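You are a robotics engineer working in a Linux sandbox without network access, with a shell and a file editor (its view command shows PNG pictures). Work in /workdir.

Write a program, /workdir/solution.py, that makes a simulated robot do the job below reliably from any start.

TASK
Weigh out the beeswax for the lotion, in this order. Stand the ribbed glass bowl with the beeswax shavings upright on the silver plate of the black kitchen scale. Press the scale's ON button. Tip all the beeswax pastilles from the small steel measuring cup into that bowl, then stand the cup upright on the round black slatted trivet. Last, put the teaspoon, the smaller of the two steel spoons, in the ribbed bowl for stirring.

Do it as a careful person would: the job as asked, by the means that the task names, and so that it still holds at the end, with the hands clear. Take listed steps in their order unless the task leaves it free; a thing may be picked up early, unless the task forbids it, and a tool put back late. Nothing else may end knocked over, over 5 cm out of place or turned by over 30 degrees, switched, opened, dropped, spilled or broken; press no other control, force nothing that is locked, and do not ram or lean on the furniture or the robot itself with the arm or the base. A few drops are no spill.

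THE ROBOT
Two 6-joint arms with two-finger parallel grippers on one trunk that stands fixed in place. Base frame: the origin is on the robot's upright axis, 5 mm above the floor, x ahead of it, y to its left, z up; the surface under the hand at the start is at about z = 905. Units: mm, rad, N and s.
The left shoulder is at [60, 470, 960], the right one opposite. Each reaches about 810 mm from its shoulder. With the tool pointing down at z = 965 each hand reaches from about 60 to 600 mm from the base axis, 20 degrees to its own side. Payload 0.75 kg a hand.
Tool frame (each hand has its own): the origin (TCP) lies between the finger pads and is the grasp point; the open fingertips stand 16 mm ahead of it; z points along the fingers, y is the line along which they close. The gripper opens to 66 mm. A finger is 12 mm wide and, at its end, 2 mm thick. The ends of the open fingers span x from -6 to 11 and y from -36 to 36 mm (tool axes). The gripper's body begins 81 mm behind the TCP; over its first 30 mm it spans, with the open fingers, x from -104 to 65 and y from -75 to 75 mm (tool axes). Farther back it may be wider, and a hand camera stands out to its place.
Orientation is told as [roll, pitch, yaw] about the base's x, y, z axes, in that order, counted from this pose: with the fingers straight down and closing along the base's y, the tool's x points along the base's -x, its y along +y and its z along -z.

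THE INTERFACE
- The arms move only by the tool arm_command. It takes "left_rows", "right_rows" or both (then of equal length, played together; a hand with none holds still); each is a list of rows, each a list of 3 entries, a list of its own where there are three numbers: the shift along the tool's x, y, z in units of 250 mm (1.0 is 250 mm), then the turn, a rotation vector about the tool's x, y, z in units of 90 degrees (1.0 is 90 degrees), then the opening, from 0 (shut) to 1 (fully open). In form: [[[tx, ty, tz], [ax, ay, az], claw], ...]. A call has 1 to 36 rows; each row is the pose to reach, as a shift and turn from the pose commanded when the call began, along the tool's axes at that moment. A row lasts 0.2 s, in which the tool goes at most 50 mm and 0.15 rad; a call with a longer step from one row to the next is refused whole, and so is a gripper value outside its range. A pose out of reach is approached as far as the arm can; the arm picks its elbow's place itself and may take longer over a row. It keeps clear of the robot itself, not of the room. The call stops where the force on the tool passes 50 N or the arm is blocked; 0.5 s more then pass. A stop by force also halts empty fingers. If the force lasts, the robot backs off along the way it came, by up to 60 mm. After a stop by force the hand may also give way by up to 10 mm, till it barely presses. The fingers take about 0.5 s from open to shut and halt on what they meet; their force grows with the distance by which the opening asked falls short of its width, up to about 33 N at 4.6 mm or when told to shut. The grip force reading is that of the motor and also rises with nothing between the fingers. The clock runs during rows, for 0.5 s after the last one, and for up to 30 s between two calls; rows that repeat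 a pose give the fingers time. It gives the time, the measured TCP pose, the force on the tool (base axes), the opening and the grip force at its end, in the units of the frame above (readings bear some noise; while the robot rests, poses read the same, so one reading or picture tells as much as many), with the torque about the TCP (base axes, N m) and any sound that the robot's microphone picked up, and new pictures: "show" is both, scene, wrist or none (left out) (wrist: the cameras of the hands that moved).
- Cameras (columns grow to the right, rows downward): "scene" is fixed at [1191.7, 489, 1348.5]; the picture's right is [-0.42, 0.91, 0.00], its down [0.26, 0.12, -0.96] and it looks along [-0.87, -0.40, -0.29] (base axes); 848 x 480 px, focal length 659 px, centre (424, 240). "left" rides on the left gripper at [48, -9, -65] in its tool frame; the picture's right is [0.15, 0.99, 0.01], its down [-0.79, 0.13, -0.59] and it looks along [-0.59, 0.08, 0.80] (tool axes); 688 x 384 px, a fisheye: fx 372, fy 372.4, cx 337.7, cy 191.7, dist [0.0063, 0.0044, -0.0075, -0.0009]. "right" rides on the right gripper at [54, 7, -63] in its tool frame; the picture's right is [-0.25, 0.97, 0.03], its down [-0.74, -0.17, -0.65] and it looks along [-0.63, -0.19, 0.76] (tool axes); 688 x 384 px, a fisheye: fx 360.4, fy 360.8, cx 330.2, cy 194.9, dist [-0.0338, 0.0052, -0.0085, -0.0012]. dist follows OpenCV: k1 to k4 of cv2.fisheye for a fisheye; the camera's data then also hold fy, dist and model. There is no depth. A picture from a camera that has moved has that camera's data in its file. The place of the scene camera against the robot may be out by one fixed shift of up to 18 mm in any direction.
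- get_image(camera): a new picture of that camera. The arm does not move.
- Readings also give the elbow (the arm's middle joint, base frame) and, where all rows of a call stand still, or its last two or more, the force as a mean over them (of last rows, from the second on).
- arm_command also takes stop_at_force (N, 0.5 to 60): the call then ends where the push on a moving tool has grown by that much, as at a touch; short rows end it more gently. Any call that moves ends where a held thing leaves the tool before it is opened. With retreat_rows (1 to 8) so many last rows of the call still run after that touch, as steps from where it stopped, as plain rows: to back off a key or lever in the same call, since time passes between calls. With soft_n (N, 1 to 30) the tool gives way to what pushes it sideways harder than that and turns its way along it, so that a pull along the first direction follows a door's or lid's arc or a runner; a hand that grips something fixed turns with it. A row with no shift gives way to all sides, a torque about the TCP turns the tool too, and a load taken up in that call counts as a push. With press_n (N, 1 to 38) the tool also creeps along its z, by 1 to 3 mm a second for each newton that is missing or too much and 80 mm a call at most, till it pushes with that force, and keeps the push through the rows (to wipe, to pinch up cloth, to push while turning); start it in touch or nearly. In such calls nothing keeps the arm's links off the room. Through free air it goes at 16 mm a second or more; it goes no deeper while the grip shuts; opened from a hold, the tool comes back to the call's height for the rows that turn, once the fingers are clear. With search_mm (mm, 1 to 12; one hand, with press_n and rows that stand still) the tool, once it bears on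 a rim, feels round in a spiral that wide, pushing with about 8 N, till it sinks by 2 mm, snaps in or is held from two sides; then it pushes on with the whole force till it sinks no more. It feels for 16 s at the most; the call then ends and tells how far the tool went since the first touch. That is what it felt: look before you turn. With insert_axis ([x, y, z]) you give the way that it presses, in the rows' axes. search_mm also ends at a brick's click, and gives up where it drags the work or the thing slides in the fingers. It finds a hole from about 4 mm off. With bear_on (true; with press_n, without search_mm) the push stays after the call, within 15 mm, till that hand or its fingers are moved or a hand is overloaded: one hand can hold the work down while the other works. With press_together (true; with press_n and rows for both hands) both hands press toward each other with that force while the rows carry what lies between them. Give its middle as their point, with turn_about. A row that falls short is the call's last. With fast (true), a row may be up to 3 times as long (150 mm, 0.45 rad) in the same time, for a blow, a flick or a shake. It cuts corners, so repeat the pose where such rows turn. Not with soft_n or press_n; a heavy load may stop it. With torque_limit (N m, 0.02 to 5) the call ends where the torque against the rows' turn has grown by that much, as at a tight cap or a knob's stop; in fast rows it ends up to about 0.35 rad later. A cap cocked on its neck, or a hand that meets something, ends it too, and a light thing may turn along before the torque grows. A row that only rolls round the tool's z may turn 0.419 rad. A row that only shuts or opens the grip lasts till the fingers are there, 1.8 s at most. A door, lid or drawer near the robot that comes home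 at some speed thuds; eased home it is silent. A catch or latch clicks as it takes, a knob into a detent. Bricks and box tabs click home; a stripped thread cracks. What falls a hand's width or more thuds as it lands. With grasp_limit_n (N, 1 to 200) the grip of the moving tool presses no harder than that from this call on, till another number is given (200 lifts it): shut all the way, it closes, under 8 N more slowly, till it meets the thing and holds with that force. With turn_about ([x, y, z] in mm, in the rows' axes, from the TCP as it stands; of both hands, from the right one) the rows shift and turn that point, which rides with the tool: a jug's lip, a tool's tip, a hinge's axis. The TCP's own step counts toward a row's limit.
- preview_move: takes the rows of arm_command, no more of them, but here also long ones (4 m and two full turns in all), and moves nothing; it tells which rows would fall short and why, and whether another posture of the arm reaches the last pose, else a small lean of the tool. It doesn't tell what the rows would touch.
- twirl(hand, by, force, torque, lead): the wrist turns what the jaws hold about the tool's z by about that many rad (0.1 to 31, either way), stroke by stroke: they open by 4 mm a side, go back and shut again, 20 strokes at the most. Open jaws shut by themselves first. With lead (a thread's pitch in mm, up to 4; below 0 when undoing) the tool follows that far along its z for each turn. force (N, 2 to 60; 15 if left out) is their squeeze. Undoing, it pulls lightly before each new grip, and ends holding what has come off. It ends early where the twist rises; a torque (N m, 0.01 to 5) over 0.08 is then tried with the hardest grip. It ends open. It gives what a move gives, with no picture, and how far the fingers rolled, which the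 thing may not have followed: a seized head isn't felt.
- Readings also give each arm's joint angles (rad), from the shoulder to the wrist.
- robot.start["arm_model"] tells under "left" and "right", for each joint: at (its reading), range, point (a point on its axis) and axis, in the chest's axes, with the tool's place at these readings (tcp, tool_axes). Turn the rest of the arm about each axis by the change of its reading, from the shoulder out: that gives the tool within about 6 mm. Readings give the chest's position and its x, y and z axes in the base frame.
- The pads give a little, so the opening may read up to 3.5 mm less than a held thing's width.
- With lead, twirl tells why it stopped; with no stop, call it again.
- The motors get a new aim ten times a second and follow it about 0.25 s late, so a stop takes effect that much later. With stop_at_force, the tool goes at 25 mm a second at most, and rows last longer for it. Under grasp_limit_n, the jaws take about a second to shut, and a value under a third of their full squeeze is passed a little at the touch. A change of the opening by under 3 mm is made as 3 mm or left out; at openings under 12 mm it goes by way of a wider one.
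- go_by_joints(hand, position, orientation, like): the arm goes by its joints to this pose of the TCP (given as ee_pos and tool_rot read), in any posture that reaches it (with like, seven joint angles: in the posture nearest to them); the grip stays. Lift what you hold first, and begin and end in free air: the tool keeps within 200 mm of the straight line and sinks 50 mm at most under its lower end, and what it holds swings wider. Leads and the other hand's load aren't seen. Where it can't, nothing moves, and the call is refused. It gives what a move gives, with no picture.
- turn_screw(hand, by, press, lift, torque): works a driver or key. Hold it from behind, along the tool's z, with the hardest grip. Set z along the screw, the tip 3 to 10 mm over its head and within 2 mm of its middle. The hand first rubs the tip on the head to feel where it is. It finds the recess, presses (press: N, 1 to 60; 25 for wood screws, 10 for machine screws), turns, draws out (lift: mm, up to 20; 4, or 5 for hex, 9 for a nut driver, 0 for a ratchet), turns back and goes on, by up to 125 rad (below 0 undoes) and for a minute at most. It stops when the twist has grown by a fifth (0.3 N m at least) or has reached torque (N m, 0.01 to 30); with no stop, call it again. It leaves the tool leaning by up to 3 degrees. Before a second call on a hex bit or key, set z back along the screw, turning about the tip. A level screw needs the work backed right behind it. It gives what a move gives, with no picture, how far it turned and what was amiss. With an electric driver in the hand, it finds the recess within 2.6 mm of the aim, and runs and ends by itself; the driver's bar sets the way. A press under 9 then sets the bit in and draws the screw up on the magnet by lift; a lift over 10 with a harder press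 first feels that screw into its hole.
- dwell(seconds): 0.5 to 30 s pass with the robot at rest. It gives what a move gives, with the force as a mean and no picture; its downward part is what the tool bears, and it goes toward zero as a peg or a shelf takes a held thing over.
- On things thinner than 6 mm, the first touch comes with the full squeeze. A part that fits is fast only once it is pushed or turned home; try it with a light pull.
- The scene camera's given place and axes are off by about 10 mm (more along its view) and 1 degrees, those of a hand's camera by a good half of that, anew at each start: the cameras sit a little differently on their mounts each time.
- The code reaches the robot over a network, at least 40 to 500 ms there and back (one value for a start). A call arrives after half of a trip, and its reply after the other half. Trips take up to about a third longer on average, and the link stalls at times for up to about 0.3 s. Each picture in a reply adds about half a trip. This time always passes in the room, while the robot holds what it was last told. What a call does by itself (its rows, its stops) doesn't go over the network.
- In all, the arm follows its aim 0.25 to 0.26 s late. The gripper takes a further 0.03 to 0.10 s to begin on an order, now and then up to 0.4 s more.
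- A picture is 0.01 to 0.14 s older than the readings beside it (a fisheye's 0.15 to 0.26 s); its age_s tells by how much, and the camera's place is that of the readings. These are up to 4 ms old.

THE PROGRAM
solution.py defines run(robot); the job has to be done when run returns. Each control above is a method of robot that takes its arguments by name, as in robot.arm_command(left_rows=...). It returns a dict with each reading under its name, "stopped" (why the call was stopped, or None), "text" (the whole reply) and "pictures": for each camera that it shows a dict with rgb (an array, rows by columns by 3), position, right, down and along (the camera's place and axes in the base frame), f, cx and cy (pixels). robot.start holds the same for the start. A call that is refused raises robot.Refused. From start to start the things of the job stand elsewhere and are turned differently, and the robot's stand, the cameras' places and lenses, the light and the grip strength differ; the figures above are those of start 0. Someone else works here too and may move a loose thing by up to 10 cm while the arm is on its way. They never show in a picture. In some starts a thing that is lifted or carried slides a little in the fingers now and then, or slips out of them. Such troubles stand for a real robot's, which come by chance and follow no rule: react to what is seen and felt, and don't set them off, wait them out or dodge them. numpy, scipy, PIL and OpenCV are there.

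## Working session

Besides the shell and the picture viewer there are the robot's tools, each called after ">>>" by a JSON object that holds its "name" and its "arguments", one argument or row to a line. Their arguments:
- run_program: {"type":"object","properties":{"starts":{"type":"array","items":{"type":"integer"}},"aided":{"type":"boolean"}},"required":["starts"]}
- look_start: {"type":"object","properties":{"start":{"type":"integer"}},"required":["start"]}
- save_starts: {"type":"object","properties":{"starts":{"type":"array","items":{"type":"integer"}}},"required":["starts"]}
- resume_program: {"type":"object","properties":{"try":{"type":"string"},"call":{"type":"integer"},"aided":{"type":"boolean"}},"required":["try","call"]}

Start 0 reads:
time_s: 0.0
left_ee_pos: [300.4, 470.2, 1157.9]
left_tool_rot: [-0.002, 0.005, -0.002]
left_contact_force: [0.0, -0.9, 0.6]
left_torque: [0.01, 0.05, 0.02]
left_finger_gap: 66.0
left_grip_force: 0.1
left_joint angles: [-0.003, -0.337, 0.0, 1.587, 0.002, 1.899, -0.003]
left_elbow: [17.1, 469.9, 1263.1]
right_ee_pos: [300.5, -469.6, 1157.3]
right_tool_rot: [0.0, 0.009, -0.002]
right_contact_force: [0.1, 1.2, 0.2]
right_torque: [0.03, 0.03, 0.03]
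right_finger_gap: 66.0
right_grip_force: 0.1
right_joint angles: [0.0, -0.335, 0.0, 1.587, 0.0, 1.899, 0.002]
right_elbow: [16.7, -470.2, 1263.0]
chest position: [0.2, 0.1, 960.1]
chest axes: [[1.0, 0.0, 0.0], [0.0, 1.0, 0.0], [0.0, 0.0, 1.0]]
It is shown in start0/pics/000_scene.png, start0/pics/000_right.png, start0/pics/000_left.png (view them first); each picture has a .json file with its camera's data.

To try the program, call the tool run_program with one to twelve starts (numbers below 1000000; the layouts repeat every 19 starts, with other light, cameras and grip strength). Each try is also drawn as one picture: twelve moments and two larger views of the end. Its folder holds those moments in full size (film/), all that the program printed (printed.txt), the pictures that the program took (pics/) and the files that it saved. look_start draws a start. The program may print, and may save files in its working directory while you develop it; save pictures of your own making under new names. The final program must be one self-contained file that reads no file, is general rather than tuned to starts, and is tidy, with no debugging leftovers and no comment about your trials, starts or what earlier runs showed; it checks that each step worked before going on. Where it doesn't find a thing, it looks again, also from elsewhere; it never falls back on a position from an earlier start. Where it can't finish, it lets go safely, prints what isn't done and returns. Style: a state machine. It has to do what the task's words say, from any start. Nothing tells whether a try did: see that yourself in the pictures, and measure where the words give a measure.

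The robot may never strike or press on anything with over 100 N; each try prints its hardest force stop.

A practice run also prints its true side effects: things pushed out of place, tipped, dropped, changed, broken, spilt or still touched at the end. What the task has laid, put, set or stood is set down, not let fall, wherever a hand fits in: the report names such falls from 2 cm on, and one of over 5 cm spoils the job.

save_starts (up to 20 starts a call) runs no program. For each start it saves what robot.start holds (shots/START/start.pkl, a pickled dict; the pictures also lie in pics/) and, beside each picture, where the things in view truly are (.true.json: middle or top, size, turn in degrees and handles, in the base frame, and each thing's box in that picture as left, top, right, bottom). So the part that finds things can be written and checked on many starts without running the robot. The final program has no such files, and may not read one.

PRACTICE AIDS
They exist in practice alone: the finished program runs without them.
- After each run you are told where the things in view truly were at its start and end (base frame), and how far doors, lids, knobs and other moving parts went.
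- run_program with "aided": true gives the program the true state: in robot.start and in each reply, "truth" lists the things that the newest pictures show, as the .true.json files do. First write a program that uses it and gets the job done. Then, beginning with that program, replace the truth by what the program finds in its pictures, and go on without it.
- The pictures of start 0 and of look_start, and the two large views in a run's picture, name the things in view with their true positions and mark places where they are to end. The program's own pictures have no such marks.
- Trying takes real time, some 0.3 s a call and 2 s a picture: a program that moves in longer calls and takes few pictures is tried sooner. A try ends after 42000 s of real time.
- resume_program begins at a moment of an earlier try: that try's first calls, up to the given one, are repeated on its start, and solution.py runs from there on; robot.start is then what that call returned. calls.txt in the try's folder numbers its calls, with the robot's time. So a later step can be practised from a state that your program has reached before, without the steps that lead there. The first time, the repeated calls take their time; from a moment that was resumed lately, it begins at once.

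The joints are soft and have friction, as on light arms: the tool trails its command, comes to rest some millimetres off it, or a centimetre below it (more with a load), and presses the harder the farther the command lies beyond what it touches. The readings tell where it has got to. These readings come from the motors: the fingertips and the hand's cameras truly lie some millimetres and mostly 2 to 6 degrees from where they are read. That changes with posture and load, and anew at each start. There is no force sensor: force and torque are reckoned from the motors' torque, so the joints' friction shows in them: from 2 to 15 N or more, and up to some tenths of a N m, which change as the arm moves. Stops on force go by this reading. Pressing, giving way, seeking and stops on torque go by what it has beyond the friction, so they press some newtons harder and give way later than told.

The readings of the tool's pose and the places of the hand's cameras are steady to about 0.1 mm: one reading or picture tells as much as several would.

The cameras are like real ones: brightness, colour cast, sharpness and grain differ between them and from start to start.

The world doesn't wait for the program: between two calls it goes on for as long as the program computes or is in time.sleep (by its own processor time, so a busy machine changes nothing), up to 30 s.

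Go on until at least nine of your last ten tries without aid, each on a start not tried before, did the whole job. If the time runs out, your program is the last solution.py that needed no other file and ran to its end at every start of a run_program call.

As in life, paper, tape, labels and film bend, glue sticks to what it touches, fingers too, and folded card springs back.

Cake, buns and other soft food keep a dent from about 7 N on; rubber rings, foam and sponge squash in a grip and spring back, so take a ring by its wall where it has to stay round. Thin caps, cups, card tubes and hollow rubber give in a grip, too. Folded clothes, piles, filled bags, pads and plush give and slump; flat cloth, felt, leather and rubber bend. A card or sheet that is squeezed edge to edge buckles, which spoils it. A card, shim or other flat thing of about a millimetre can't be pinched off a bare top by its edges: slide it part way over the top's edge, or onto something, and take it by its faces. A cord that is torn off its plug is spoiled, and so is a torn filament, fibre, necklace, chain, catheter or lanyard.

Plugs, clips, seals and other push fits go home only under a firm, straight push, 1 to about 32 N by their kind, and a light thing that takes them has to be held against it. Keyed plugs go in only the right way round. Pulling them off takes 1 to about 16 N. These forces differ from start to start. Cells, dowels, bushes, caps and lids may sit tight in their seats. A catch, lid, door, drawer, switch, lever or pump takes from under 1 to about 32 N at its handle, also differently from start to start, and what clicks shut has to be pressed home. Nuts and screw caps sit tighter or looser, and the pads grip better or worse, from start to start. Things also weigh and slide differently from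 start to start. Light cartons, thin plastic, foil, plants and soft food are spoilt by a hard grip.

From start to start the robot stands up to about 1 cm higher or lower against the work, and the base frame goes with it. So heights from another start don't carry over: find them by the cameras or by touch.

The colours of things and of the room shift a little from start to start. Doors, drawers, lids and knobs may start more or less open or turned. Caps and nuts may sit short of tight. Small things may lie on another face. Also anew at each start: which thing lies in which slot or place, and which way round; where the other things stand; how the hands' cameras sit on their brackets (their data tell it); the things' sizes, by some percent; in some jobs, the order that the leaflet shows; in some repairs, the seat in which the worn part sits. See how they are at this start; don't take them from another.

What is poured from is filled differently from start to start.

```bash
cd /workdir; ls -laR . | head -50; cat start0/pics/*.json; nproc; free -g; python3 -c "import cv2, scipy, numpy; print(cv2.__version__, scipy.__version__, numpy.__version__)"; pip list 2>/dev/null
```

```text
.:
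total 16
drwxr-xr-x  4 agent agent 4096 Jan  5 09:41 .
drwxr-xr-x 22 root  root  4096 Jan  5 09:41 ..
drwxr-xr-x  2 agent agent 4096 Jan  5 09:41 pics
drwxr-xr-x  3 agent agent 4096 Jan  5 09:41 start0

./pics:
total 8
drwxr-xr-x 2 agent agent 4096 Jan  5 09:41 .
drwxr-xr-x 4 agent agent 4096 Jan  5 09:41 ..

./start0:
total 12
drwxr-xr-x 3 agent agent 4096 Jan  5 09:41 .
drwxr-xr-x 4 agent agent 4096 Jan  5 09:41 ..
drwxr-xr-x 2 agent agent 4096 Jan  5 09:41 pics

./start0/pics:
total 1336
drwxr-xr-x 2 agent agent   4096 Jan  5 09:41 .
drwxr-xr-x 3 agent agent   4096 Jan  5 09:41 ..
-rw-r--r-- 1 agent agent    272 Jan  1  1970 000_left.json
-rw-r--r-- 1 agent agent 382936 Jan  1  1970 000_left.png
-rw-r--r-- 1 agent agent    275 Jan  1  1970 000_right.json
-rw-r--r-- 1 agent agent 362427 Jan  1  1970 000_right.png
-rw-r--r-- 1 agent agent    197 Jan  1  1970 000_scene.json
-rw-r--r-- 1 agent agent 596439 Jan  1  1970 000_scene.png
{"position": [252.8, 461.6, 1222.4], "right": [-0.154, 0.988, -0.0111], "down": [0.7971, 0.1309, 0.5895], "along": [0.5839, 0.0819, -0.8077], "f": 372.0, "cx": 337.7, "cy": 191.7, "fy": 372.4, "dist": [0.0063, 0.0044, -0.0075, -0.0009], "model": "fisheye", "age_s": 0.217}{"position": [246.8, -461.4, 1220.5], "right": [0.2538, 0.9666, -0.0356], "down": [0.7434, -0.1714, 0.6466], "along": [0.6188, -0.1906, -0.762], "f": 360.4, "cx": 330.2, "cy": 194.9, "fy": 360.8, "dist": [-0.0338, 0.0052, -0.0085, -0.0012], "model": "fisheye", "age_s": 0.19}{"position": [1191.7, 489.0, 1348.5], "right": [-0.4157, 0.9095, 0.0], "down": [0.2613, 0.1194, -0.9578], "along": [-0.8712, -0.3982, -0.2873], "f": 659.4, "cx": 424.0, "cy": 240.0, "age_s": 0.045}2
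               total        used        free      shared  buff/cache   available
Mem:               3           0           3           0           0           3
Swap:              0           0           0
4.12.0 1.16.1 2.3.5
```

View /workdir/start0/pics/000_scene.png

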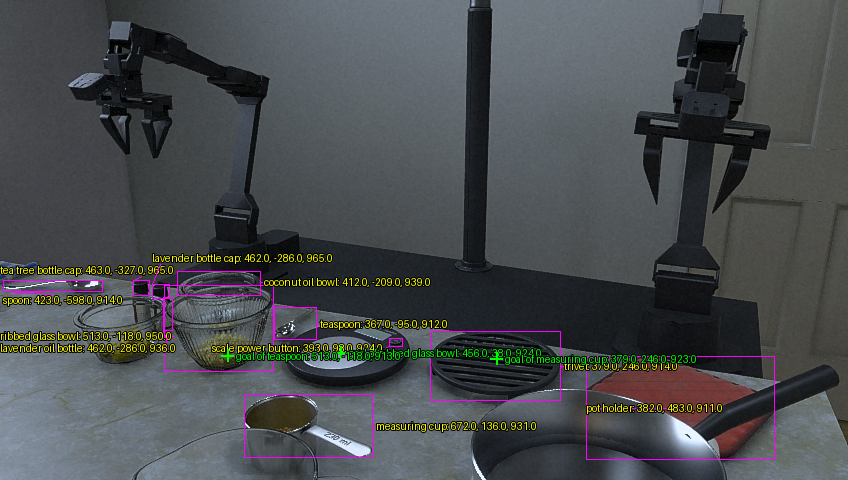

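View /workdir/start0/pics/000_right.png

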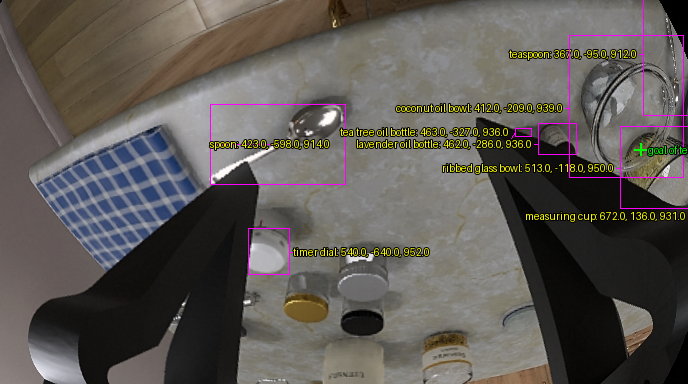

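View /workdir/start0/pics/000_left.png

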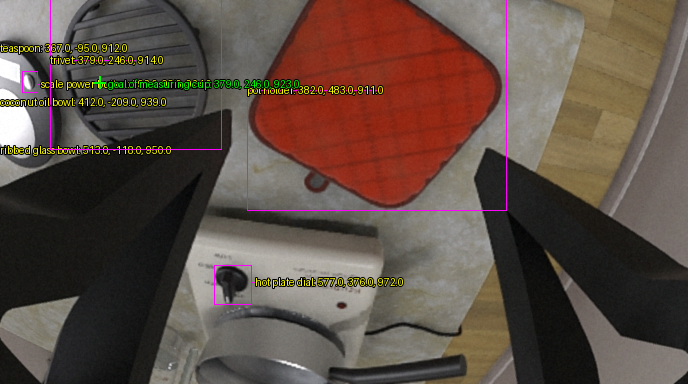

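>>> {"name": "save_starts", "arguments": {
  "starts": [0,1,2,3,4,5,6,7,8,9,10,11,12,13,14,15,16,17,18]
}}

```text
shots/0: start.pkl, pics/000_scene.true.json, pics/000_right.true.json, pics/000_left.true.json
shots/1: start.pkl, pics/000_scene.true.json, pics/000_right.true.json, pics/000_left.true.json
shots/2: start.pkl, pics/000_scene.true.json, pics/000_right.true.json, pics/000_left.true.json
shots/3: start.pkl, pics/000_scene.true.json, pics/000_right.true.json, pics/000_left.true.json
shots/4: start.pkl, pics/000_scene.true.json, pics/000_right.true.json, pics/000_left.true.json
shots/5: start.pkl, pics/000_scene.true.json, pics/000_right.true.json, pics/000_left.true.json
shots/6: start.pkl, pics/000_scene.true.json, pics/000_right.true.json, pics/000_left.true.json
shots/7: start.pkl, pics/000_scene.true.json, pics/000_right.true.json, pics/000_left.true.json
shots/8: start.pkl, pics/000_scene.true.json, pics/000_right.true.json, pics/000_left.true.json
shots/9: start.pkl, pics/000_scene.true.json, pics/000_right.true.json, pics/000_left.true.json
shots/10: start.pkl, pics/000_scene.true.json, pics/000_right.true.json, pics/000_left.true.json
shots/11: start.pkl, pics/000_scene.true.json, pics/000_right.true.json, pics/000_left.true.json
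shots/12: start.pkl, pics/000_scene.true.json, pics/000_right.true.json, pics/000_left.true.json
shots/13: start.pkl, pics/000_scene.true.json, pics/000_right.true.json, pics/000_left.true.json
shots/14: start.pkl, pics/000_scene.true.json, pics/000_right.true.json, pics/000_left.true.json
shots/15: start.pkl, pics/000_scene.true.json, pics/000_right.true.json, pics/000_left.true.json
shots/16: start.pkl, pics/000_scene.true.json, pics/000_right.true.json, pics/000_left.true.json
shots/17: start.pkl, pics/000_scene.true.json, pics/000_right.true.json, pics/000_left.true.json
shots/18: start.pkl, pics/000_scene.true.json, pics/000_right.true.json, pics/000_left.true.json
```

```bash
cd /workdir; ls -la shots/0 shots/0/pics; cat shots/0/pics/000_scene.true.json; echo; python3 -c "
import pickle
d=pickle.load(open('shots/0/start.pkl','rb'))
for k,v in d.items():
    if k=='pictures':
        for c,p in v.items(): print(c,{a:(b if a!='rgb' else b.shape) for a,b in p.items()})
    else: print(k,repr(v))
"
```

```text
shots/0:
total 2760
drwxr-xr-x  3 agent agent    4096 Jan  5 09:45 .
drwxr-xr-x 21 agent agent    4096 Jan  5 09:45 ..
drwxr-xr-x  2 agent agent    4096 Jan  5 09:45 pics
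-rw-r--r--  1 agent agent 2811112 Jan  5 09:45 start.pkl

shots/0/pics:
total 1364
drwxr-xr-x 2 agent agent   4096 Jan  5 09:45 .
drwxr-xr-x 3 agent agent   4096 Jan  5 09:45 ..
-rw-r--r-- 1 agent agent    272 Jan  1  1970 000_left.json
-rw-r--r-- 1 agent agent 392651 Jan  1  1970 000_left.png
-rw-r--r-- 1 agent agent   2679 Jan  1  1970 000_left.true.json
-rw-r--r-- 1 agent agent    275 Jan  1  1970 000_right.json
-rw-r--r-- 1 agent agent 358884 Jan  1  1970 000_right.png
-rw-r--r-- 1 agent agent   2714 Jan  1  1970 000_right.true.json
-rw-r--r-- 1 agent agent    197 Jan  1  1970 000_scene.json
-rw-r--r-- 1 agent agent 609985 Jan  1  1970 000_scene.png
-rw-r--r-- 1 agent agent   2800 Jan  1  1970 000_scene.true.json
{"time_s": 0.0, "things": [{"name": "ribbed glass bowl", "centre": [513.0, -118.0, 950.0], "size": [144.0, 144.0, 90.0], "yaw": -86.0, "tilt": 0, "foot_top_z": [905.0, 995.0], "box": [164, 285, 273, 371]}, {"name": "scale plate", "top": [456.0, 38.0, 924.0], "size": [100.0, 100.0], "yaw": -101.0}, {"name": "scale power button", "centre": [393.0, 98.0, 924.0], "handles": [[393.0, 98.0, 926.0]], "moves": "slides", "axis": [0.0, 0.0, -1.0], "now": -0.0, "shut_open": [0.0, 2.0], "box": [389, 338, 402, 346]}, {"name": "measuring cup", "centre": [672.0, 136.0, 931.0], "size": [165.0, 78.0, 52.0], "yaw": 80.0, "tilt": 0, "foot_top_z": [905.0, 957.0], "handles": [[680.0, 184.0, 955.0]], "box": [244, 394, 372, 457]}, {"name": "trivet", "top": [379.0, 246.0, 923.0], "size": [122.0, 122.0], "yaw": 101.0}, {"name": "teaspoon", "centre": [367.0, -95.0, 912.0], "size": [140.0, 29.0, 14.0], "yaw": 10.0, "tilt": 0, "foot_top_z": [905.0, 919.0], "handles": [[347.0, -98.0, 911.0]], "box": [274, 307, 316, 339]}, {"name": "pot holder", "centre": [382.0, 483.0, 911.0], "size": [182.0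, 201.0, 12.0], "yaw": -111.0, "tilt": 0, "foot_top_z": [905.0, 917.0], "box": [586, 356, 774, 459]}, {"name": "spoon", "centre": [423.0, -598.0, 914.0], "size": [189.0, 39.0, 18.0], "yaw": 110.0, "tilt": 0, "foot_top_z": [905.0, 922.0], "handles": [[433.0, -623.0, 913.0]], "box": [3, 280, 102, 291]}, {"name": "tea tree bottle cap", "centre": [463.0, -327.0, 965.0], "size": [22.0, 22.0, 18.0], "yaw": -95.0, "tilt": 0, "foot_top_z": [957.0, 974.0], "box": [133, 280, 149, 295]}, {"name": "lavender bottle cap", "centre": [462.0, -286.0, 965.0], "size": [22.0, 22.0, 18.0], "yaw": -67.0, "tilt": 0, "foot_top_z": [957.0, 974.0], "box": [152, 284, 169, 298]}, {"name": "tea tree oil bottle", "centre": [463.0, -327.0, 936.0], "size": [29.0, 29.0, 64.0], "yaw": -95.0, "tilt": 0, "foot_top_z": [905.0, 968.0]}, {"name": "trivet", "centre": [379.0, 246.0, 914.0], "size": [180.0, 180.0, 18.0], "yaw": 101.0, "tilt": 0, "foot_top_z": [905.0, 923.0], "box": [430, 331, 560, 400]}, {"name": "lavender oil bottle", "centre": [462.0, -286.0, 936.0], "size": [29.0, 29.0, 64.0], "yaw": -67.0, "tilt": 0, "foot_top_z": [905.0, 968.0], "box": [163, 297, 172, 330]}, {"name": "hot plate dial", "centre": [577.0, 376.0, 972.0], "handles": [[577.0, 376.0, 980.0]], "moves": "turns", "axis": [0.0, 0.0, -1.0], "pivot": [577.0, 376.0, 964.0], "now": 0.0, "shut_open": [0.0, 165.0]}, {"name": "timer dial", "centre": [540.0, -640.0, 952.0], "moves": "turns", "axis": [0.0, 0.0, -1.0], "pivot": [540.0, -640.0, 944.0], "now": 0.0, "shut_open": [0.0, 355.0]}, {"name": "coconut oil bowl", "centre": [412.0, -209.0, 939.0], "size": [127.0, 127.0, 69.0], "yaw": -86.0, "tilt": 0, "foot_top_z": [905.0, 973.0], "box": [177, 271, 260, 295]}]}
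stopped None
text 'time_s: 0.0\nleft_ee_pos: [300.4, 470.2, 1157.9]\nleft_tool_rot: [-0.002, 0.005, -0.002]\nleft_contact_force: [0.0, -0.9, 0.6]\nleft_torque: [0.01, 0.05, 0.02]\nleft_finger_gap: 66.0\nleft_grip_force: 0.1\nleft_joint angles: [-0.003, -0.337, 0.0, 1.587, 0.002, 1.899, -0.003]\nleft_elbow: [17.1, 469.9, 1263.1]\nright_ee_pos: [300.5, -469.6, 1157.3]\nright_tool_rot: [0.0, 0.009, -0.002]\nright_contact_force: [0.1, 1.2, 0.2]\nright_torque: [0.03, 0.03, 0.03]\nright_finger_gap: 66.0\nright_grip_force: 0.1\nright_joint angles: [0.0, -0.335, 0.0, 1.587, 0.0, 1.899, 0.002]\nright_elbow: [16.7, -470.2, 1263.0]\nchest position: [0.2, 0.1, 960.1]\nchest axes: [[1.0, 0.0, 0.0], [0.0, 1.0, 0.0], [0.0, 0.0, 1.0]]'
time_s 0.0
left_ee_pos [300.4, 470.2, 1157.9]
left_tool_rot [-0.002, 0.005, -0.002]
left_contact_force [0.0, -0.9, 0.6]
left_torque [0.01, 0.05, 0.02]
left_finger_gap 66.0
left_grip_force 0.1
left_joint angles [-0.003, -0.337, 0.0, 1.587, 0.002, 1.899, -0.003]
left_elbow [17.1, 469.9, 1263.1]
right_ee_pos [300.5, -469.6, 1157.3]
right_tool_rot [0.0, 0.009, -0.002]
right_contact_force [0.1, 1.2, 0.2]
right_torque [0.03, 0.03, 0.03]
right_finger_gap 66.0
right_grip_force 0.1
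right_joint angles [0.0, -0.335, 0.0, 1.587, 0.0, 1.899, 0.002]
right_elbow [16.7, -470.2, 1263.0]
chest position [0.2, 0.1, 960.1]
chest axes [[1.0, 0.0, 0.0], [0.0, 1.0, 0.0], [0.0, 0.0, 1.0]]
scene {'position': array([1191.7,  489. , 1348.5]), 'right': array([-0.4157,  0.9095,  0.    ]), 'down': array([ 0.2613,  0.1194, -0.9578]), 'along': array([-0.8712, -0.3982, -0.2873]), 'f': 659.4, 'cx': 424.0, 'cy': 240.0, 'age_s': 0.045, 'rgb': (480, 848, 3)}
right {'position': array([ 246.8, -461.4, 1220.5]), 'right': array([ 0.2538,  0.9666, -0.0356]), 'down': array([ 0.7434, -0.1714,  0.6466]), 'along': array([ 0.6188, -0.1906, -0.762 ]), 'f': 360.4, 'cx': 330.2, 'cy': 194.9, 'fy': 360.8, 'dist': array([-0.0338,  0.0052, -0.0085, -0.0012]), 'model': 'fisheye', 'age_s': 0.19, 'rgb': (384, 688, 3)}
left {'position': array([ 252.8,  461.6, 1222.4]), 'right': array([-0.154 ,  0.988 , -0.0111]), 'down': array([0.7971, 0.1309, 0.5895]), 'along': array([ 0.5839,  0.0819, -0.8077]), 'f': 372.0, 'cx': 337.7, 'cy': 191.7, 'fy': 372.4, 'dist': array([ 0.0063,  0.0044, -0.0075, -0.0009]), 'model': 'fisheye', 'age_s': 0.217, 'rgb': (384, 688, 3)}
arm_model {'left': {'at': [-0.00314, -0.33772, 0.0, 1.58633, 0.00227, 1.89822, -0.00419], 'range': [[-3.05433, 3.05433], [-1.81514, 1.22173], [0.0, 0.0], [0.03491, 3.10669], [-3.05433, 3.05433], [-1.8326, 2.19911], [-3.05433, 3.05433]], 'point': [[60.0, 470.0, -48.0], [60.0, 470.0, 0.0], [60.0, 470.0, 0.0], [16.8, 469.9, 302.8], [206.5, 470.5, 366.1], [301.4, 470.8, 397.8], [300.8, 470.5, 293.0]], 'axis': [[0.0, 0.0, -1.0], [-0.0032, 1.0, 0.0], [0.0, 0.0, 0.0], [-0.0032, 1.0, 0.0], [-0.9485, -0.003, -0.3166], [-0.0025, 1.0, -0.0022], [0.0053, 0.0022, 1.0]], 'slides': [False, False, False, False, False, False, False], 'tcp': [300.4, 470.3, 198.0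], 'tool_axes': [[-1.0, 0.001, 0.0045], [0.001, 1.0, -0.0022], [-0.0045, -0.0022, -1.0]]}, 'right': {'at': [0.00052, -0.3358, 0.0, 1.58703, 0.0007, 1.89944, 0.00209], 'range': [[-3.05433, 3.05433], [-1.81514, 1.22173], [0.0, 0.0], [0.03491, 3.10669], [-3.05433, 3.05433], [-1.8326, 2.19911], [-3.05433, 3.05433]], 'point': [[60.0, -470.0, -48.1], [60.0, -470.0, 0.0], [60.0, -470.0, 0.0], [17.4, -470.0, 302.9], [207.2, -469.9, 365.7], [302.2, -469.9, 397.1], [301.2, -469.8, 292.4]], 'axis': [[0.0, 0.0, 1.0], [-0.0005, 1.0, 0.0], [0.0, 0.0, 0.0], [-0.0005, 1.0, 0.0], [0.9494, 0.0005, 0.3142], [-0.0008, 1.0, 0.0007], [-0.009, 0.0007, -1.0]], 'slides': [False, False, False, False, False, False, False], 'tcp': [300.4, -469.7, 197.4], 'tool_axes': [[-1.0, 0.0021, 0.0082], [0.0021, 1.0, 0.0007], [-0.0082, 0.0007, -1.0]]}}
```

```bash
cd /workdir; mkdir -p dev view; cat > dev/tr.py <<'E'
import json,glob,sys
def truth(s):
    T={}
    for c in ('scene','left','right'):
        for t in json.load(open(f'/workdir/shots/{s}/pics/000_{c}.true.json'))['things']:
            n=t['name']+('_top' if 'top' in t else '')
            T[n]=t
    return T
if __name__=='__main__':
    names=set()
    for s in range(19): names|=set(truth(s))
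    for n in sorted(names):
        print(n)
        for s in range(19):
            t=truth(s).get(n)
            if t: print('  ',s,t.get('centre',t.get('top')),t.get('size'),t.get('yaw'),t.get('foot_top_z'),t.get('handles'), t.get('tilt'))
E
python3 dev/tr.py | awk '/^[a-z]/{p=($0~/ribbed|scale|measuring|trivet|spoon|coconut/); print; next} p'; for s in 0 1 2 3 4 5 6; do cat shots/$s/pics/000_scene.json; echo; done
```

```text
coconut oil bowl
   0 [412.0, -209.0, 939.0] [127.0, 127.0, 69.0] -86.0 [905.0, 973.0] None 0
   1 [400.0, -256.0, 950.0] [127.0, 127.0, 69.0] -87.0 [916.0, 985.0] None 0
   5 [421.0, -416.0, 945.0] [127.0, 127.0, 69.0] -89.0 [910.0, 979.0] None 0
   8 [458.0, -364.0, 937.0] [127.0, 127.0, 69.0] -86.0 [902.0, 971.0] None 0
   9 [429.0, -299.0, 951.0] [127.0, 127.0, 69.0] -89.0 [916.0, 985.0] None 0
   14 [399.0, -247.0, 954.0] [127.0, 127.0, 69.0] -94.0 [920.0, 988.0] None 0
   15 [454.0, -469.0, 946.0] [127.0, 127.0, 69.0] -84.0 [912.0, 980.0] None 0
   16 [343.0, -522.0, 949.0] [127.0, 127.0, 69.0] -95.0 [915.0, 984.0] None 0
   17 [311.0, -748.0, 951.0] [127.0, 127.0, 69.0] -96.0 [916.0, 985.0] None 0
   18 [422.0, -254.0, 940.0] [127.0, 127.0, 69.0] -91.0 [905.0, 974.0] None 0
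coconut oil lump
   1 [389.0, -244.0, 929.0] None None None None None
   5 [443.0, -426.0, 923.0] None None None None None
   8 [481.0, -372.0, 915.0] None None None None None
   14 [390.0, -234.0, 932.0] None None None None None
   15 [478.0, -477.0, 924.0] None None None None None
   16 [352.0, -548.0, 927.0] None None None None None
   17 [320.0, -774.0, 928.0] None None None None None
   18 [412.0, -241.0, 918.0] None None None None None
hot plate dial
kitchen scale
   2 [411.0, 317.0, 930.0] [180.0, 180.0, 20.0] -104.0 [920.0, 939.0] None 0
   3 [344.0, 324.0, 911.0] [180.0, 180.0, 20.0] -103.0 [902.0, 921.0] None 0
   4 [380.0, 363.0, 930.0] [180.0, 180.0, 20.0] -70.0 [920.0, 939.0] None 0
   6 [370.0, 353.0, 914.0] [180.0, 180.0, 20.0] -100.0 [904.0, 923.0] None 0
   10 [407.0, 374.0, 921.0] [180.0, 180.0, 20.0] -92.0 [911.0, 930.0] None 0
   17 [370.0, -241.0, 926.0] [180.0, 180.0, 20.0] -102.0 [916.0, 936.0] None 0
kitchen timer
lavender bottle cap
lavender oil bottle
lotion jar lid
measuring cup
   0 [672.0, 136.0, 931.0] [165.0, 78.0, 52.0] 80.0 [905.0, 957.0] [[680.0, 184.0, 955.0]] 0
   1 [615.0, 91.0, 942.0] [165.0, 78.0, 52.0] -174.0 [916.0, 968.0] [[566.0, 86.0, 966.0]] 0
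   2 [687.0, 162.0, 946.0] [165.0, 78.0, 52.0] 86.0 [920.0, 972.0] [[691.0, 211.0, 970.0]] 0
   3 [630.0, 30.0, 928.0] [165.0, 78.0, 52.0] -103.0 [902.0, 954.0] [[618.0, -18.0, 952.0]] 0
   4 [670.0, 235.0, 946.0] [165.0, 78.0, 52.0] -172.0 [920.0, 972.0] [[622.0, 228.0, 970.0]] 0
   5 [699.0, -247.0, 936.0] [165.0, 78.0, 52.0] -121.0 [910.0, 962.0] [[674.0, -288.0, 960.0]] 0
   6 [641.0, 78.0, 930.0] [165.0, 78.0, 52.0] 143.0 [904.0, 956.0] [[602.0, 108.0, 954.0]] 0
   7 [661.0, 98.0, 939.0] [165.0, 78.0, 52.0] -56.0 [913.0, 966.0] [[688.0, 58.0, 963.0]] 0
   8 [684.0, -114.0, 928.0] [165.0, 78.0, 52.0] 6.0 [902.0, 954.0] [[732.0, -109.0, 952.0]] 0
   9 [651.0, 33.0, 942.0] [165.0, 78.0, 52.0] -124.0 [916.0, 968.0] [[623.0, -8.0, 966.0]] 0
   10 [626.0, 509.0, 937.0] [165.0, 78.0, 52.0] -168.0 [911.0, 963.0] [[579.0, 499.0, 961.0]] 0
   11 [619.0, 203.0, 933.0] [165.0, 78.0, 52.0] 59.0 [907.0, 959.0] [[644.0, 245.0, 957.0]] 0
   12 [576.0, 136.0, 934.0] [165.0, 78.0, 52.0] 165.0 [908.0, 961.0] [[529.0, 149.0, 958.0]] 0
   13 [625.0, 305.0, 937.0] [165.0, 78.0, 52.0] 31.0 [911.0, 963.0] [[666.0, 331.0, 961.0]] 0
   14 [639.0, 78.0, 946.0] [165.0, 78.0, 52.0] 179.0 [920.0, 972.0] [[591.0, 79.0, 970.0]] 0
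   15 [666.0, -102.0, 938.0] [165.0, 78.0, 52.0] 62.0 [912.0, 964.0] [[689.0, -60.0, 962.0]] 0
   16 [748.0, -324.0, 941.0] [165.0, 78.0, 52.0] -8.0 [915.0, 967.0] [[796.0, -331.0, 965.0]] 0
   17 [561.0, -487.0, 942.0] [165.0, 78.0, 52.0] -126.0 [916.0, 968.0] [[532.0, -527.0, 966.0]] 0
   18 [651.0, 131.0, 931.0] [165.0, 78.0, 52.0] 78.0 [905.0, 957.0] [[661.0, 179.0, 955.0]] 0
pot holder
ribbed glass bowl
   0 [513.0, -118.0, 950.0] [144.0, 144.0, 90.0] -86.0 [905.0, 995.0] None 0
   1 [503.0, -168.0, 961.0] [144.0, 144.0, 90.0] -87.0 [916.0, 1006.0] None 0
   2 [491.0, -103.0, 965.0] [144.0, 144.0, 90.0] -92.0 [920.0, 1010.0] None 0
   3 [456.0, -53.0, 947.0] [144.0, 144.0, 90.0] -89.0 [902.0, 991.0] None 0
   4 [523.0, -1.0, 965.0] [144.0, 144.0, 90.0] -86.0 [920.0, 1010.0] None 0
   5 [527.0, -332.0, 955.0] [144.0, 144.0, 90.0] -89.0 [910.0, 1000.0] None 0
   6 [478.0, -56.0, 949.0] [144.0, 144.0, 90.0] -86.0 [904.0, 994.0] None 0
   7 [484.0, -104.0, 958.0] [144.0, 144.0, 90.0] -88.0 [913.0, 1003.0] None 0
   8 [558.0, -273.0, 947.0] [144.0, 144.0, 90.0] -86.0 [902.0, 992.0] None 0
   9 [535.0, -215.0, 961.0] [144.0, 144.0, 90.0] -89.0 [916.0, 1006.0] None 0
   10 [620.0, 224.0, 956.0] [144.0, 144.0, 90.0] 80.0 [911.0, 1001.0] None 0
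   11 [497.0, -34.0, 952.0] [144.0, 144.0, 90.0] -84.0 [907.0, 996.0] None 0
   12 [445.0, -59.0, 953.0] [144.0, 144.0, 90.0] -92.0 [908.0, 998.0] None 0
   13 [493.0, -45.0, 956.0] [144.0, 144.0, 90.0] -84.0 [911.0, 1001.0] None 0
   14 [512.0, -173.0, 965.0] [144.0, 144.0, 90.0] -94.0 [920.0, 1009.0] None 0
   15 [552.0, -376.0, 957.0] [144.0, 144.0, 90.0] -84.0 [912.0, 1002.0] None 0
   16 [563.0, -411.0, 960.0] [144.0, 144.0, 90.0] 1.0 [915.0, 1005.0] None 0
   17 [427.0, -677.0, 961.0] [144.0, 144.0, 90.0] -96.0 [916.0, 1006.0] None 0
   18 [531.0, -173.0, 950.0] [144.0, 144.0, 90.0] -91.0 [905.0, 995.0] None 0
scale plate_top
   0 [456.0, 38.0, 924.0] [100.0, 100.0] -101.0 None None None
   1 [449.0, 4.0, 936.0] [100.0, 100.0] -96.0 None None None
   2 [432.0, 312.0, 940.0] [100.0, 100.0] -104.0 None None None
   3 [366.0, 319.0, 921.0] [100.0, 100.0] -103.0 None None None
   4 [401.0, 370.0, 939.0] [100.0, 100.0] -70.0 None None None
   5 [479.0, -152.0, 930.0] [100.0, 100.0] -90.0 None None None
   6 [392.0, 349.0, 924.0] [100.0, 100.0] -100.0 None None None
   7 [418.0, 79.0, 933.0] [100.0, 100.0] -102.0 None None None
   8 [473.0, -93.0, 922.0] [100.0, 100.0] -89.0 None None None
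   9 [468.0, -21.0, 936.0] [100.0, 100.0] -86.0 None None None
   10 [429.0, 374.0, 931.0] [100.0, 100.0] -92.0 None None None
   11 [422.0, 121.0, 926.0] [100.0, 100.0] -74.0 None None None
   12 [386.0, 104.0, 928.0] [100.0, 100.0] -101.0 None None None
   13 [418.0, 134.0, 931.0] [100.0, 100.0] -95.0 None None None
   14 [469.0, 24.0, 939.0] [100.0, 100.0] -84.0 None None None
   15 [411.0, 42.0, 931.0] [100.0, 100.0] -96.0 None None None
   16 [420.0, -264.0, 935.0] [100.0, 100.0] -97.0 None None None
   17 [392.0, -245.0, 936.0] [100.0, 100.0] -102.0 None None None
   18 [466.0, -14.0, 925.0] [100.0, 100.0] -93.0 None None None
scale power button
   0 [393.0, 98.0, 924.0] None None None [[393.0, 98.0, 926.0]] None
   1 [381.0, 58.0, 935.0] None None None [[381.0, 58.0, 937.0]] None
   2 [372.0, 376.0, 939.0] None None None [[372.0, 376.0, 941.0]] None
   3 [304.0, 381.0, 921.0] None None None [[304.0, 381.0, 923.0]] None
   4 [315.0, 389.0, 939.0] None None None [[315.0, 389.0, 941.0]] None
   5 [405.0, -105.0, 930.0] None None None [[405.0, -105.0, 931.0]] None
   6 [328.0, 409.0, 923.0] None None None [[328.0, 409.0, 925.0]] None
   7 [356.0, 140.0, 933.0] None None None [[356.0, 140.0, 935.0]] None
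   8 [398.0, -47.0, 922.0] None None None [[398.0, -47.0, 924.0]] None
   9 [391.0, 20.0, 936.0] None None None [[391.0, 20.0, 937.0]] None
   10 [356.0, 423.0, 930.0] None None None [[356.0, 423.0, 932.0]] None
   11 [338.0, 146.0, 926.0] None None None [[338.0, 146.0, 928.0]] None
   12 [322.0, 164.0, 928.0] None None None [[322.0, 164.0, 930.0]] None
   13 [348.0, 187.0, 931.0] None None None [[348.0, 187.0, 932.0]] None
   14 [391.0, 63.0, 939.0] None None None [[391.0, 63.0, 941.0]] None
   15 [342.0, 96.0, 931.0] None None None [[342.0, 96.0, 933.0]] None
   16 [352.0, -208.0, 934.0] None None None [[352.0, -208.0, 936.0]] None
   17 [329.0, -184.0, 936.0] None None None [[329.0, -184.0, 937.0]] None
   18 [394.0, 37.0, 925.0] None None None [[394.0, 37.0, 926.0]] None
scale tare button
   2 [349.0, 285.0, 939.0] None None None [[349.0, 285.0, 941.0]] None
   3 [283.0, 290.0, 921.0] None None None [[283.0, 290.0, 923.0]] None
   4 [348.0, 301.0, 939.0] None None None [[348.0, 301.0, 941.0]] None
   6 [311.0, 316.0, 923.0] None None None [[311.0, 316.0, 925.0]] None
   10 [353.0, 329.0, 930.0] None None None [[353.0, 329.0, 932.0]] None
   16 [341.0, -302.0, 934.0] None None None [[341.0, -302.0, 936.0]] None
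   17 [310.0, -276.0, 936.0] None None None [[310.0, -276.0, 937.0]] None
shea butter bowl
shea butter lump
silicone spatula
spoon
   0 [423.0, -598.0, 914.0] [189.0, 39.0, 18.0] 110.0 [905.0, 922.0] [[433.0, -623.0, 913.0]] 0
   1 [406.0, -652.0, 925.0] [189.0, 39.0, 18.0] 57.0 [916.0, 934.0] [[392.0, -674.0, 924.0]] 0
   2 [353.0, -577.0, 929.0] [189.0, 39.0, 18.0] 61.0 [920.0, 938.0] [[340.0, -600.0, 928.0]] 0
   3 [345.0, -544.0, 910.0] [189.0, 39.0, 18.0] 38.0 [902.0, 919.0] [[324.0, -561.0, 910.0]] 0
   4 [435.0, -487.0, 929.0] [189.0, 39.0, 18.0] 101.0 [920.0, 937.0] [[440.0, -512.0, 928.0]] 0
   6 [395.0, -542.0, 913.0] [189.0, 39.0, 18.0] 41.0 [904.0, 922.0] [[375.0, -560.0, 912.0]] 0
   7 [384.0, -601.0, 922.0] [189.0, 39.0, 18.0] 38.0 [913.0, 931.0] [[364.0, -617.0, 922.0]] 0
   8 [478.0, -760.0, 911.0] [189.0, 39.0, 18.0] 114.0 [902.0, 920.0] [[488.0, -784.0, 911.0]] 0
   9 [407.0, -693.0, 925.0] [189.0, 39.0, 18.0] 53.0 [916.0, 934.0] [[391.0, -714.0, 925.0]] 0
   10 [396.0, -293.0, 920.0] [189.0, 39.0, 18.0] 68.0 [911.0, 929.0] [[387.0, -317.0, 919.0]] 0
   11 [408.0, -524.0, 915.0] [189.0, 39.0, 18.0] 84.0 [907.0, 924.0] [[406.0, -550.0, 915.0]] 0
   12 [295.0, -527.0, 917.0] [189.0, 39.0, 18.0] 69.0 [908.0, 926.0] [[286.0, -552.0, 917.0]] 0
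   13 [408.0, -537.0, 920.0] [189.0, 39.0, 18.0] 78.0 [911.0, 929.0] [[403.0, -563.0, 920.0]] 0
   14 [351.0, -640.0, 928.0] [189.0, 39.0, 18.0] 65.0 [920.0, 937.0] [[340.0, -664.0, 928.0]] 0
   18 [393.0, -644.0, 914.0] [189.0, 39.0, 18.0] 54.0 [905.0, 923.0] [[377.0, -666.0, 914.0]] 0
tea towel
tea tree bottle cap
tea tree oil bottle
teaspoon
   0 [367.0, -95.0, 912.0] [140.0, 29.0, 14.0] 10.0 [905.0, 919.0] [[347.0, -98.0, 911.0]] 0
   1 [340.0, -131.0, 923.0] [140.0, 29.0, 14.0] -168.0 [916.0, 930.0] [[359.0, -126.0, 923.0]] 0
   2 [352.0, -67.0, 927.0] [140.0, 29.0, 14.0] 10.0 [920.0, 934.0] [[333.0, -70.0, 927.0]] 0
   3 [308.0, -29.0, 909.0] [140.0, 29.0, 14.0] 16.0 [902.0, 916.0] [[289.0, -35.0, 908.0]] 0
   4 [375.0, 21.0, 927.0] [140.0, 29.0, 14.0] -159.0 [920.0, 934.0] [[393.0, 28.0, 927.0]] 0
   5 [383.0, -311.0, 917.0] [140.0, 29.0, 14.0] 14.0 [910.0, 924.0] [[364.0, -316.0, 917.0]] 0
   6 [333.0, -32.0, 911.0] [140.0, 29.0, 14.0] 9.0 [904.0, 918.0] [[314.0, -35.0, 911.0]] 0
   7 [343.0, -65.0, 921.0] [140.0, 29.0, 14.0] 12.0 [913.0, 928.0] [[324.0, -70.0, 920.0]] 0
   8 [405.0, -265.0, 909.0] [140.0, 29.0, 14.0] 3.0 [902.0, 917.0] [[385.0, -267.0, 909.0]] 0
   9 [391.0, -189.0, 923.0] [140.0, 29.0, 14.0] 15.0 [916.0, 930.0] [[372.0, -194.0, 923.0]] 0
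   10 [321.0, 194.0, 917.0] [140.0, 29.0, 14.0] -157.0 [910.0, 925.0] [[339.0, 201.0, 917.0]] 1
   11 [352.0, -27.0, 914.0] [140.0, 29.0, 14.0] 19.0 [907.0, 921.0] [[333.0, -33.0, 913.0]] 0
   12 [299.0, -27.0, 916.0] [140.0, 29.0, 14.0] 12.0 [908.0, 923.0] [[280.0, -31.0, 915.0]] 0
   13 [346.0, -19.0, 918.0] [140.0, 29.0, 14.0] -156.0 [911.0, 925.0] [[364.0, -11.0, 918.0]] 0
   14 [367.0, -134.0, 927.0] [140.0, 29.0, 14.0] 10.0 [920.0, 934.0] [[348.0, -137.0, 926.0]] 0
   15 [399.0, -356.0, 919.0] [140.0, 29.0, 14.0] 6.0 [912.0, 926.0] [[380.0, -358.0, 918.0]] 0
   16 [321.0, -407.0, 922.0] [140.0, 29.0, 14.0] 4.0 [915.0, 929.0] [[301.0, -409.0, 922.0]] 0
   17 [281.0, -630.0, 923.0] [140.0, 29.0, 14.0] -6.0 [916.0, 931.0] [[262.0, -628.0, 923.0]] 0
   18 [335.0, -239.0, 912.0] [140.0, 29.0, 14.0] 84.0 [905.0, 919.0] [[333.0, -258.0, 912.0]] 0
timer dial
trivet
   0 [379.0, 246.0, 914.0] [180.0, 180.0, 18.0] 101.0 [905.0, 923.0] None 0
   1 [359.0, 238.0, 925.0] [180.0, 180.0, 18.0] 6.0 [916.0, 934.0] None 0
   7 [391.0, 320.0, 922.0] [180.0, 180.0, 18.0] -9.0 [913.0, 931.0] None 0
   10 [367.0, 616.0, 920.0] [180.0, 180.0, 18.0] 61.0 [911.0, 929.0] None 0
   11 [332.0, 353.0, 916.0] [180.0, 180.0, 18.0] -109.0 [907.0, 925.0] None 0
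   12 [336.0, 373.0, 917.0] [180.0, 180.0, 18.0] 18.0 [908.0, 926.0] None 0
   13 [349.0, 387.0, 920.0] [180.0, 180.0, 18.0] 16.0 [911.0, 929.0] None 0
   17 [356.0, -474.0, 925.0] [180.0, 180.0, 18.0] 130.0 [916.0, 934.0] None 0
   18 [419.0, 241.0, 914.0] [180.0, 180.0, 18.0] 5.0 [905.0, 923.0] None 0
trivet_top
   0 [379.0, 246.0, 923.0] [122.0, 122.0] 101.0 None None None
   1 [359.0, 238.0, 934.0] [122.0, 122.0] 6.0 None None None
   2 [422.0, 71.0, 938.0] [122.0, 122.0] -178.0 None None None
   3 [369.0, 106.0, 920.0] [122.0, 122.0] 8.0 None None None
   4 [433.0, 161.0, 938.0] [122.0, 122.0] 150.0 None None None
   5 [411.0, 83.0, 928.0] [122.0, 122.0] 154.0 None None None
   6 [376.0, 143.0, 922.0] [122.0, 122.0] 39.0 None None None
   7 [391.0, 320.0, 931.0] [122.0, 122.0] -9.0 None None None
   8 [412.0, 138.0, 920.0] [122.0, 122.0] -18.0 None None None
   9 [433.0, 177.0, 934.0] [122.0, 122.0] -86.0 None None None
   10 [367.0, 616.0, 929.0] [122.0, 122.0] 61.0 None None None
   11 [332.0, 353.0, 925.0] [122.0, 122.0] -109.0 None None None
   12 [336.0, 373.0, 926.0] [122.0, 122.0] 18.0 None None None
   13 [349.0, 387.0, 929.0] [122.0, 122.0] 16.0 None None None
   14 [434.0, 243.0, 938.0] [122.0, 122.0] 78.0 None None None
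   15 [442.0, -201.0, 930.0] [122.0, 122.0] 136.0 None None None
   16 [381.0, -11.0, 933.0] [122.0, 122.0] -59.0 None None None
   17 [356.0, -474.0, 934.0] [122.0, 122.0] 130.0 None None None
   18 [419.0, 241.0, 923.0] [122.0, 122.0] 5.0 None None None
{"position": [1191.7, 489.0, 1348.5], "right": [-0.4157, 0.9095, 0.0], "down": [0.2613, 0.1194, -0.9578], "along": [-0.8712, -0.3982, -0.2873], "f": 659.4, "cx": 424.0, "cy": 240.0, "age_s": 0.045}
{"position": [866.3, 744.1, 1389.8], "right": [-0.7722, 0.6354, 0.0], "down": [0.1993, 0.2422, -0.9495], "along": [-0.6034, -0.7332, -0.3137], "f": 659.4, "cx": 424.0, "cy": 240.0, "age_s": 0.04}
{"position": [1071.9, 562.6, 1500.3], "right": [-0.5141, 0.8577, 0.0], "down": [0.4011, 0.2404, -0.8839], "along": [-0.7582, -0.4544, -0.4677], "f": 647.2, "cx": 424.0, "cy": 240.0, "age_s": 0.101}
{"position": [827.7, 783.6, 1293.2], "right": [-0.8233, 0.5676, 0.0], "down": [0.1409, 0.2044, -0.9687], "along": [-0.5498, -0.7975, -0.2483], "f": 659.4, "cx": 424.0, "cy": 240.0, "age_s": 0.08}
{"position": [693.4, 854.5, 1476.6], "right": [-0.9351, 0.3545, 0.0], "down": [0.1624, 0.4284, -0.8889], "along": [-0.3151, -0.8312, -0.4581], "f": 606.5, "cx": 424.0, "cy": 240.0, "age_s": 0.092}
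{"position": [844.8, 782.0, 1453.5], "right": [-0.8528, 0.5223, 0.0], "down": [0.1771, 0.2892, -0.9407], "along": [-0.4913, -0.8022, -0.3391], "f": 659.4, "cx": 424.0, "cy": 240.0, "age_s": 0.015}
{"position": [677.4, 834.6, 1442.8], "right": [-0.9339, 0.3574, 0.0], "down": [0.1573, 0.411, -0.8979], "along": [-0.3209, -0.8386, -0.4401], "f": 592.4, "cx": 424.0, "cy": 240.0, "age_s": 0.083}
```

```bash
cd /workdir; python3 -c "
import cv2,numpy as np
for k,ss in enumerate([range(0,6),range(6,12),range(12,18)]):
    ims=[cv2.imread(f'shots/{s}/pics/000_scene.png') for s in ss]
    for im,s in zip(ims,ss): cv2.putText(im,str(s),(10,30),0,1,(0,255,0),2)
    cv2.imwrite(f'view/sc{k}.png',np.vstack([np.hstack(ims[i:i+2]) for i in (0,2,4)]))
"
```

```text
(no output)
```

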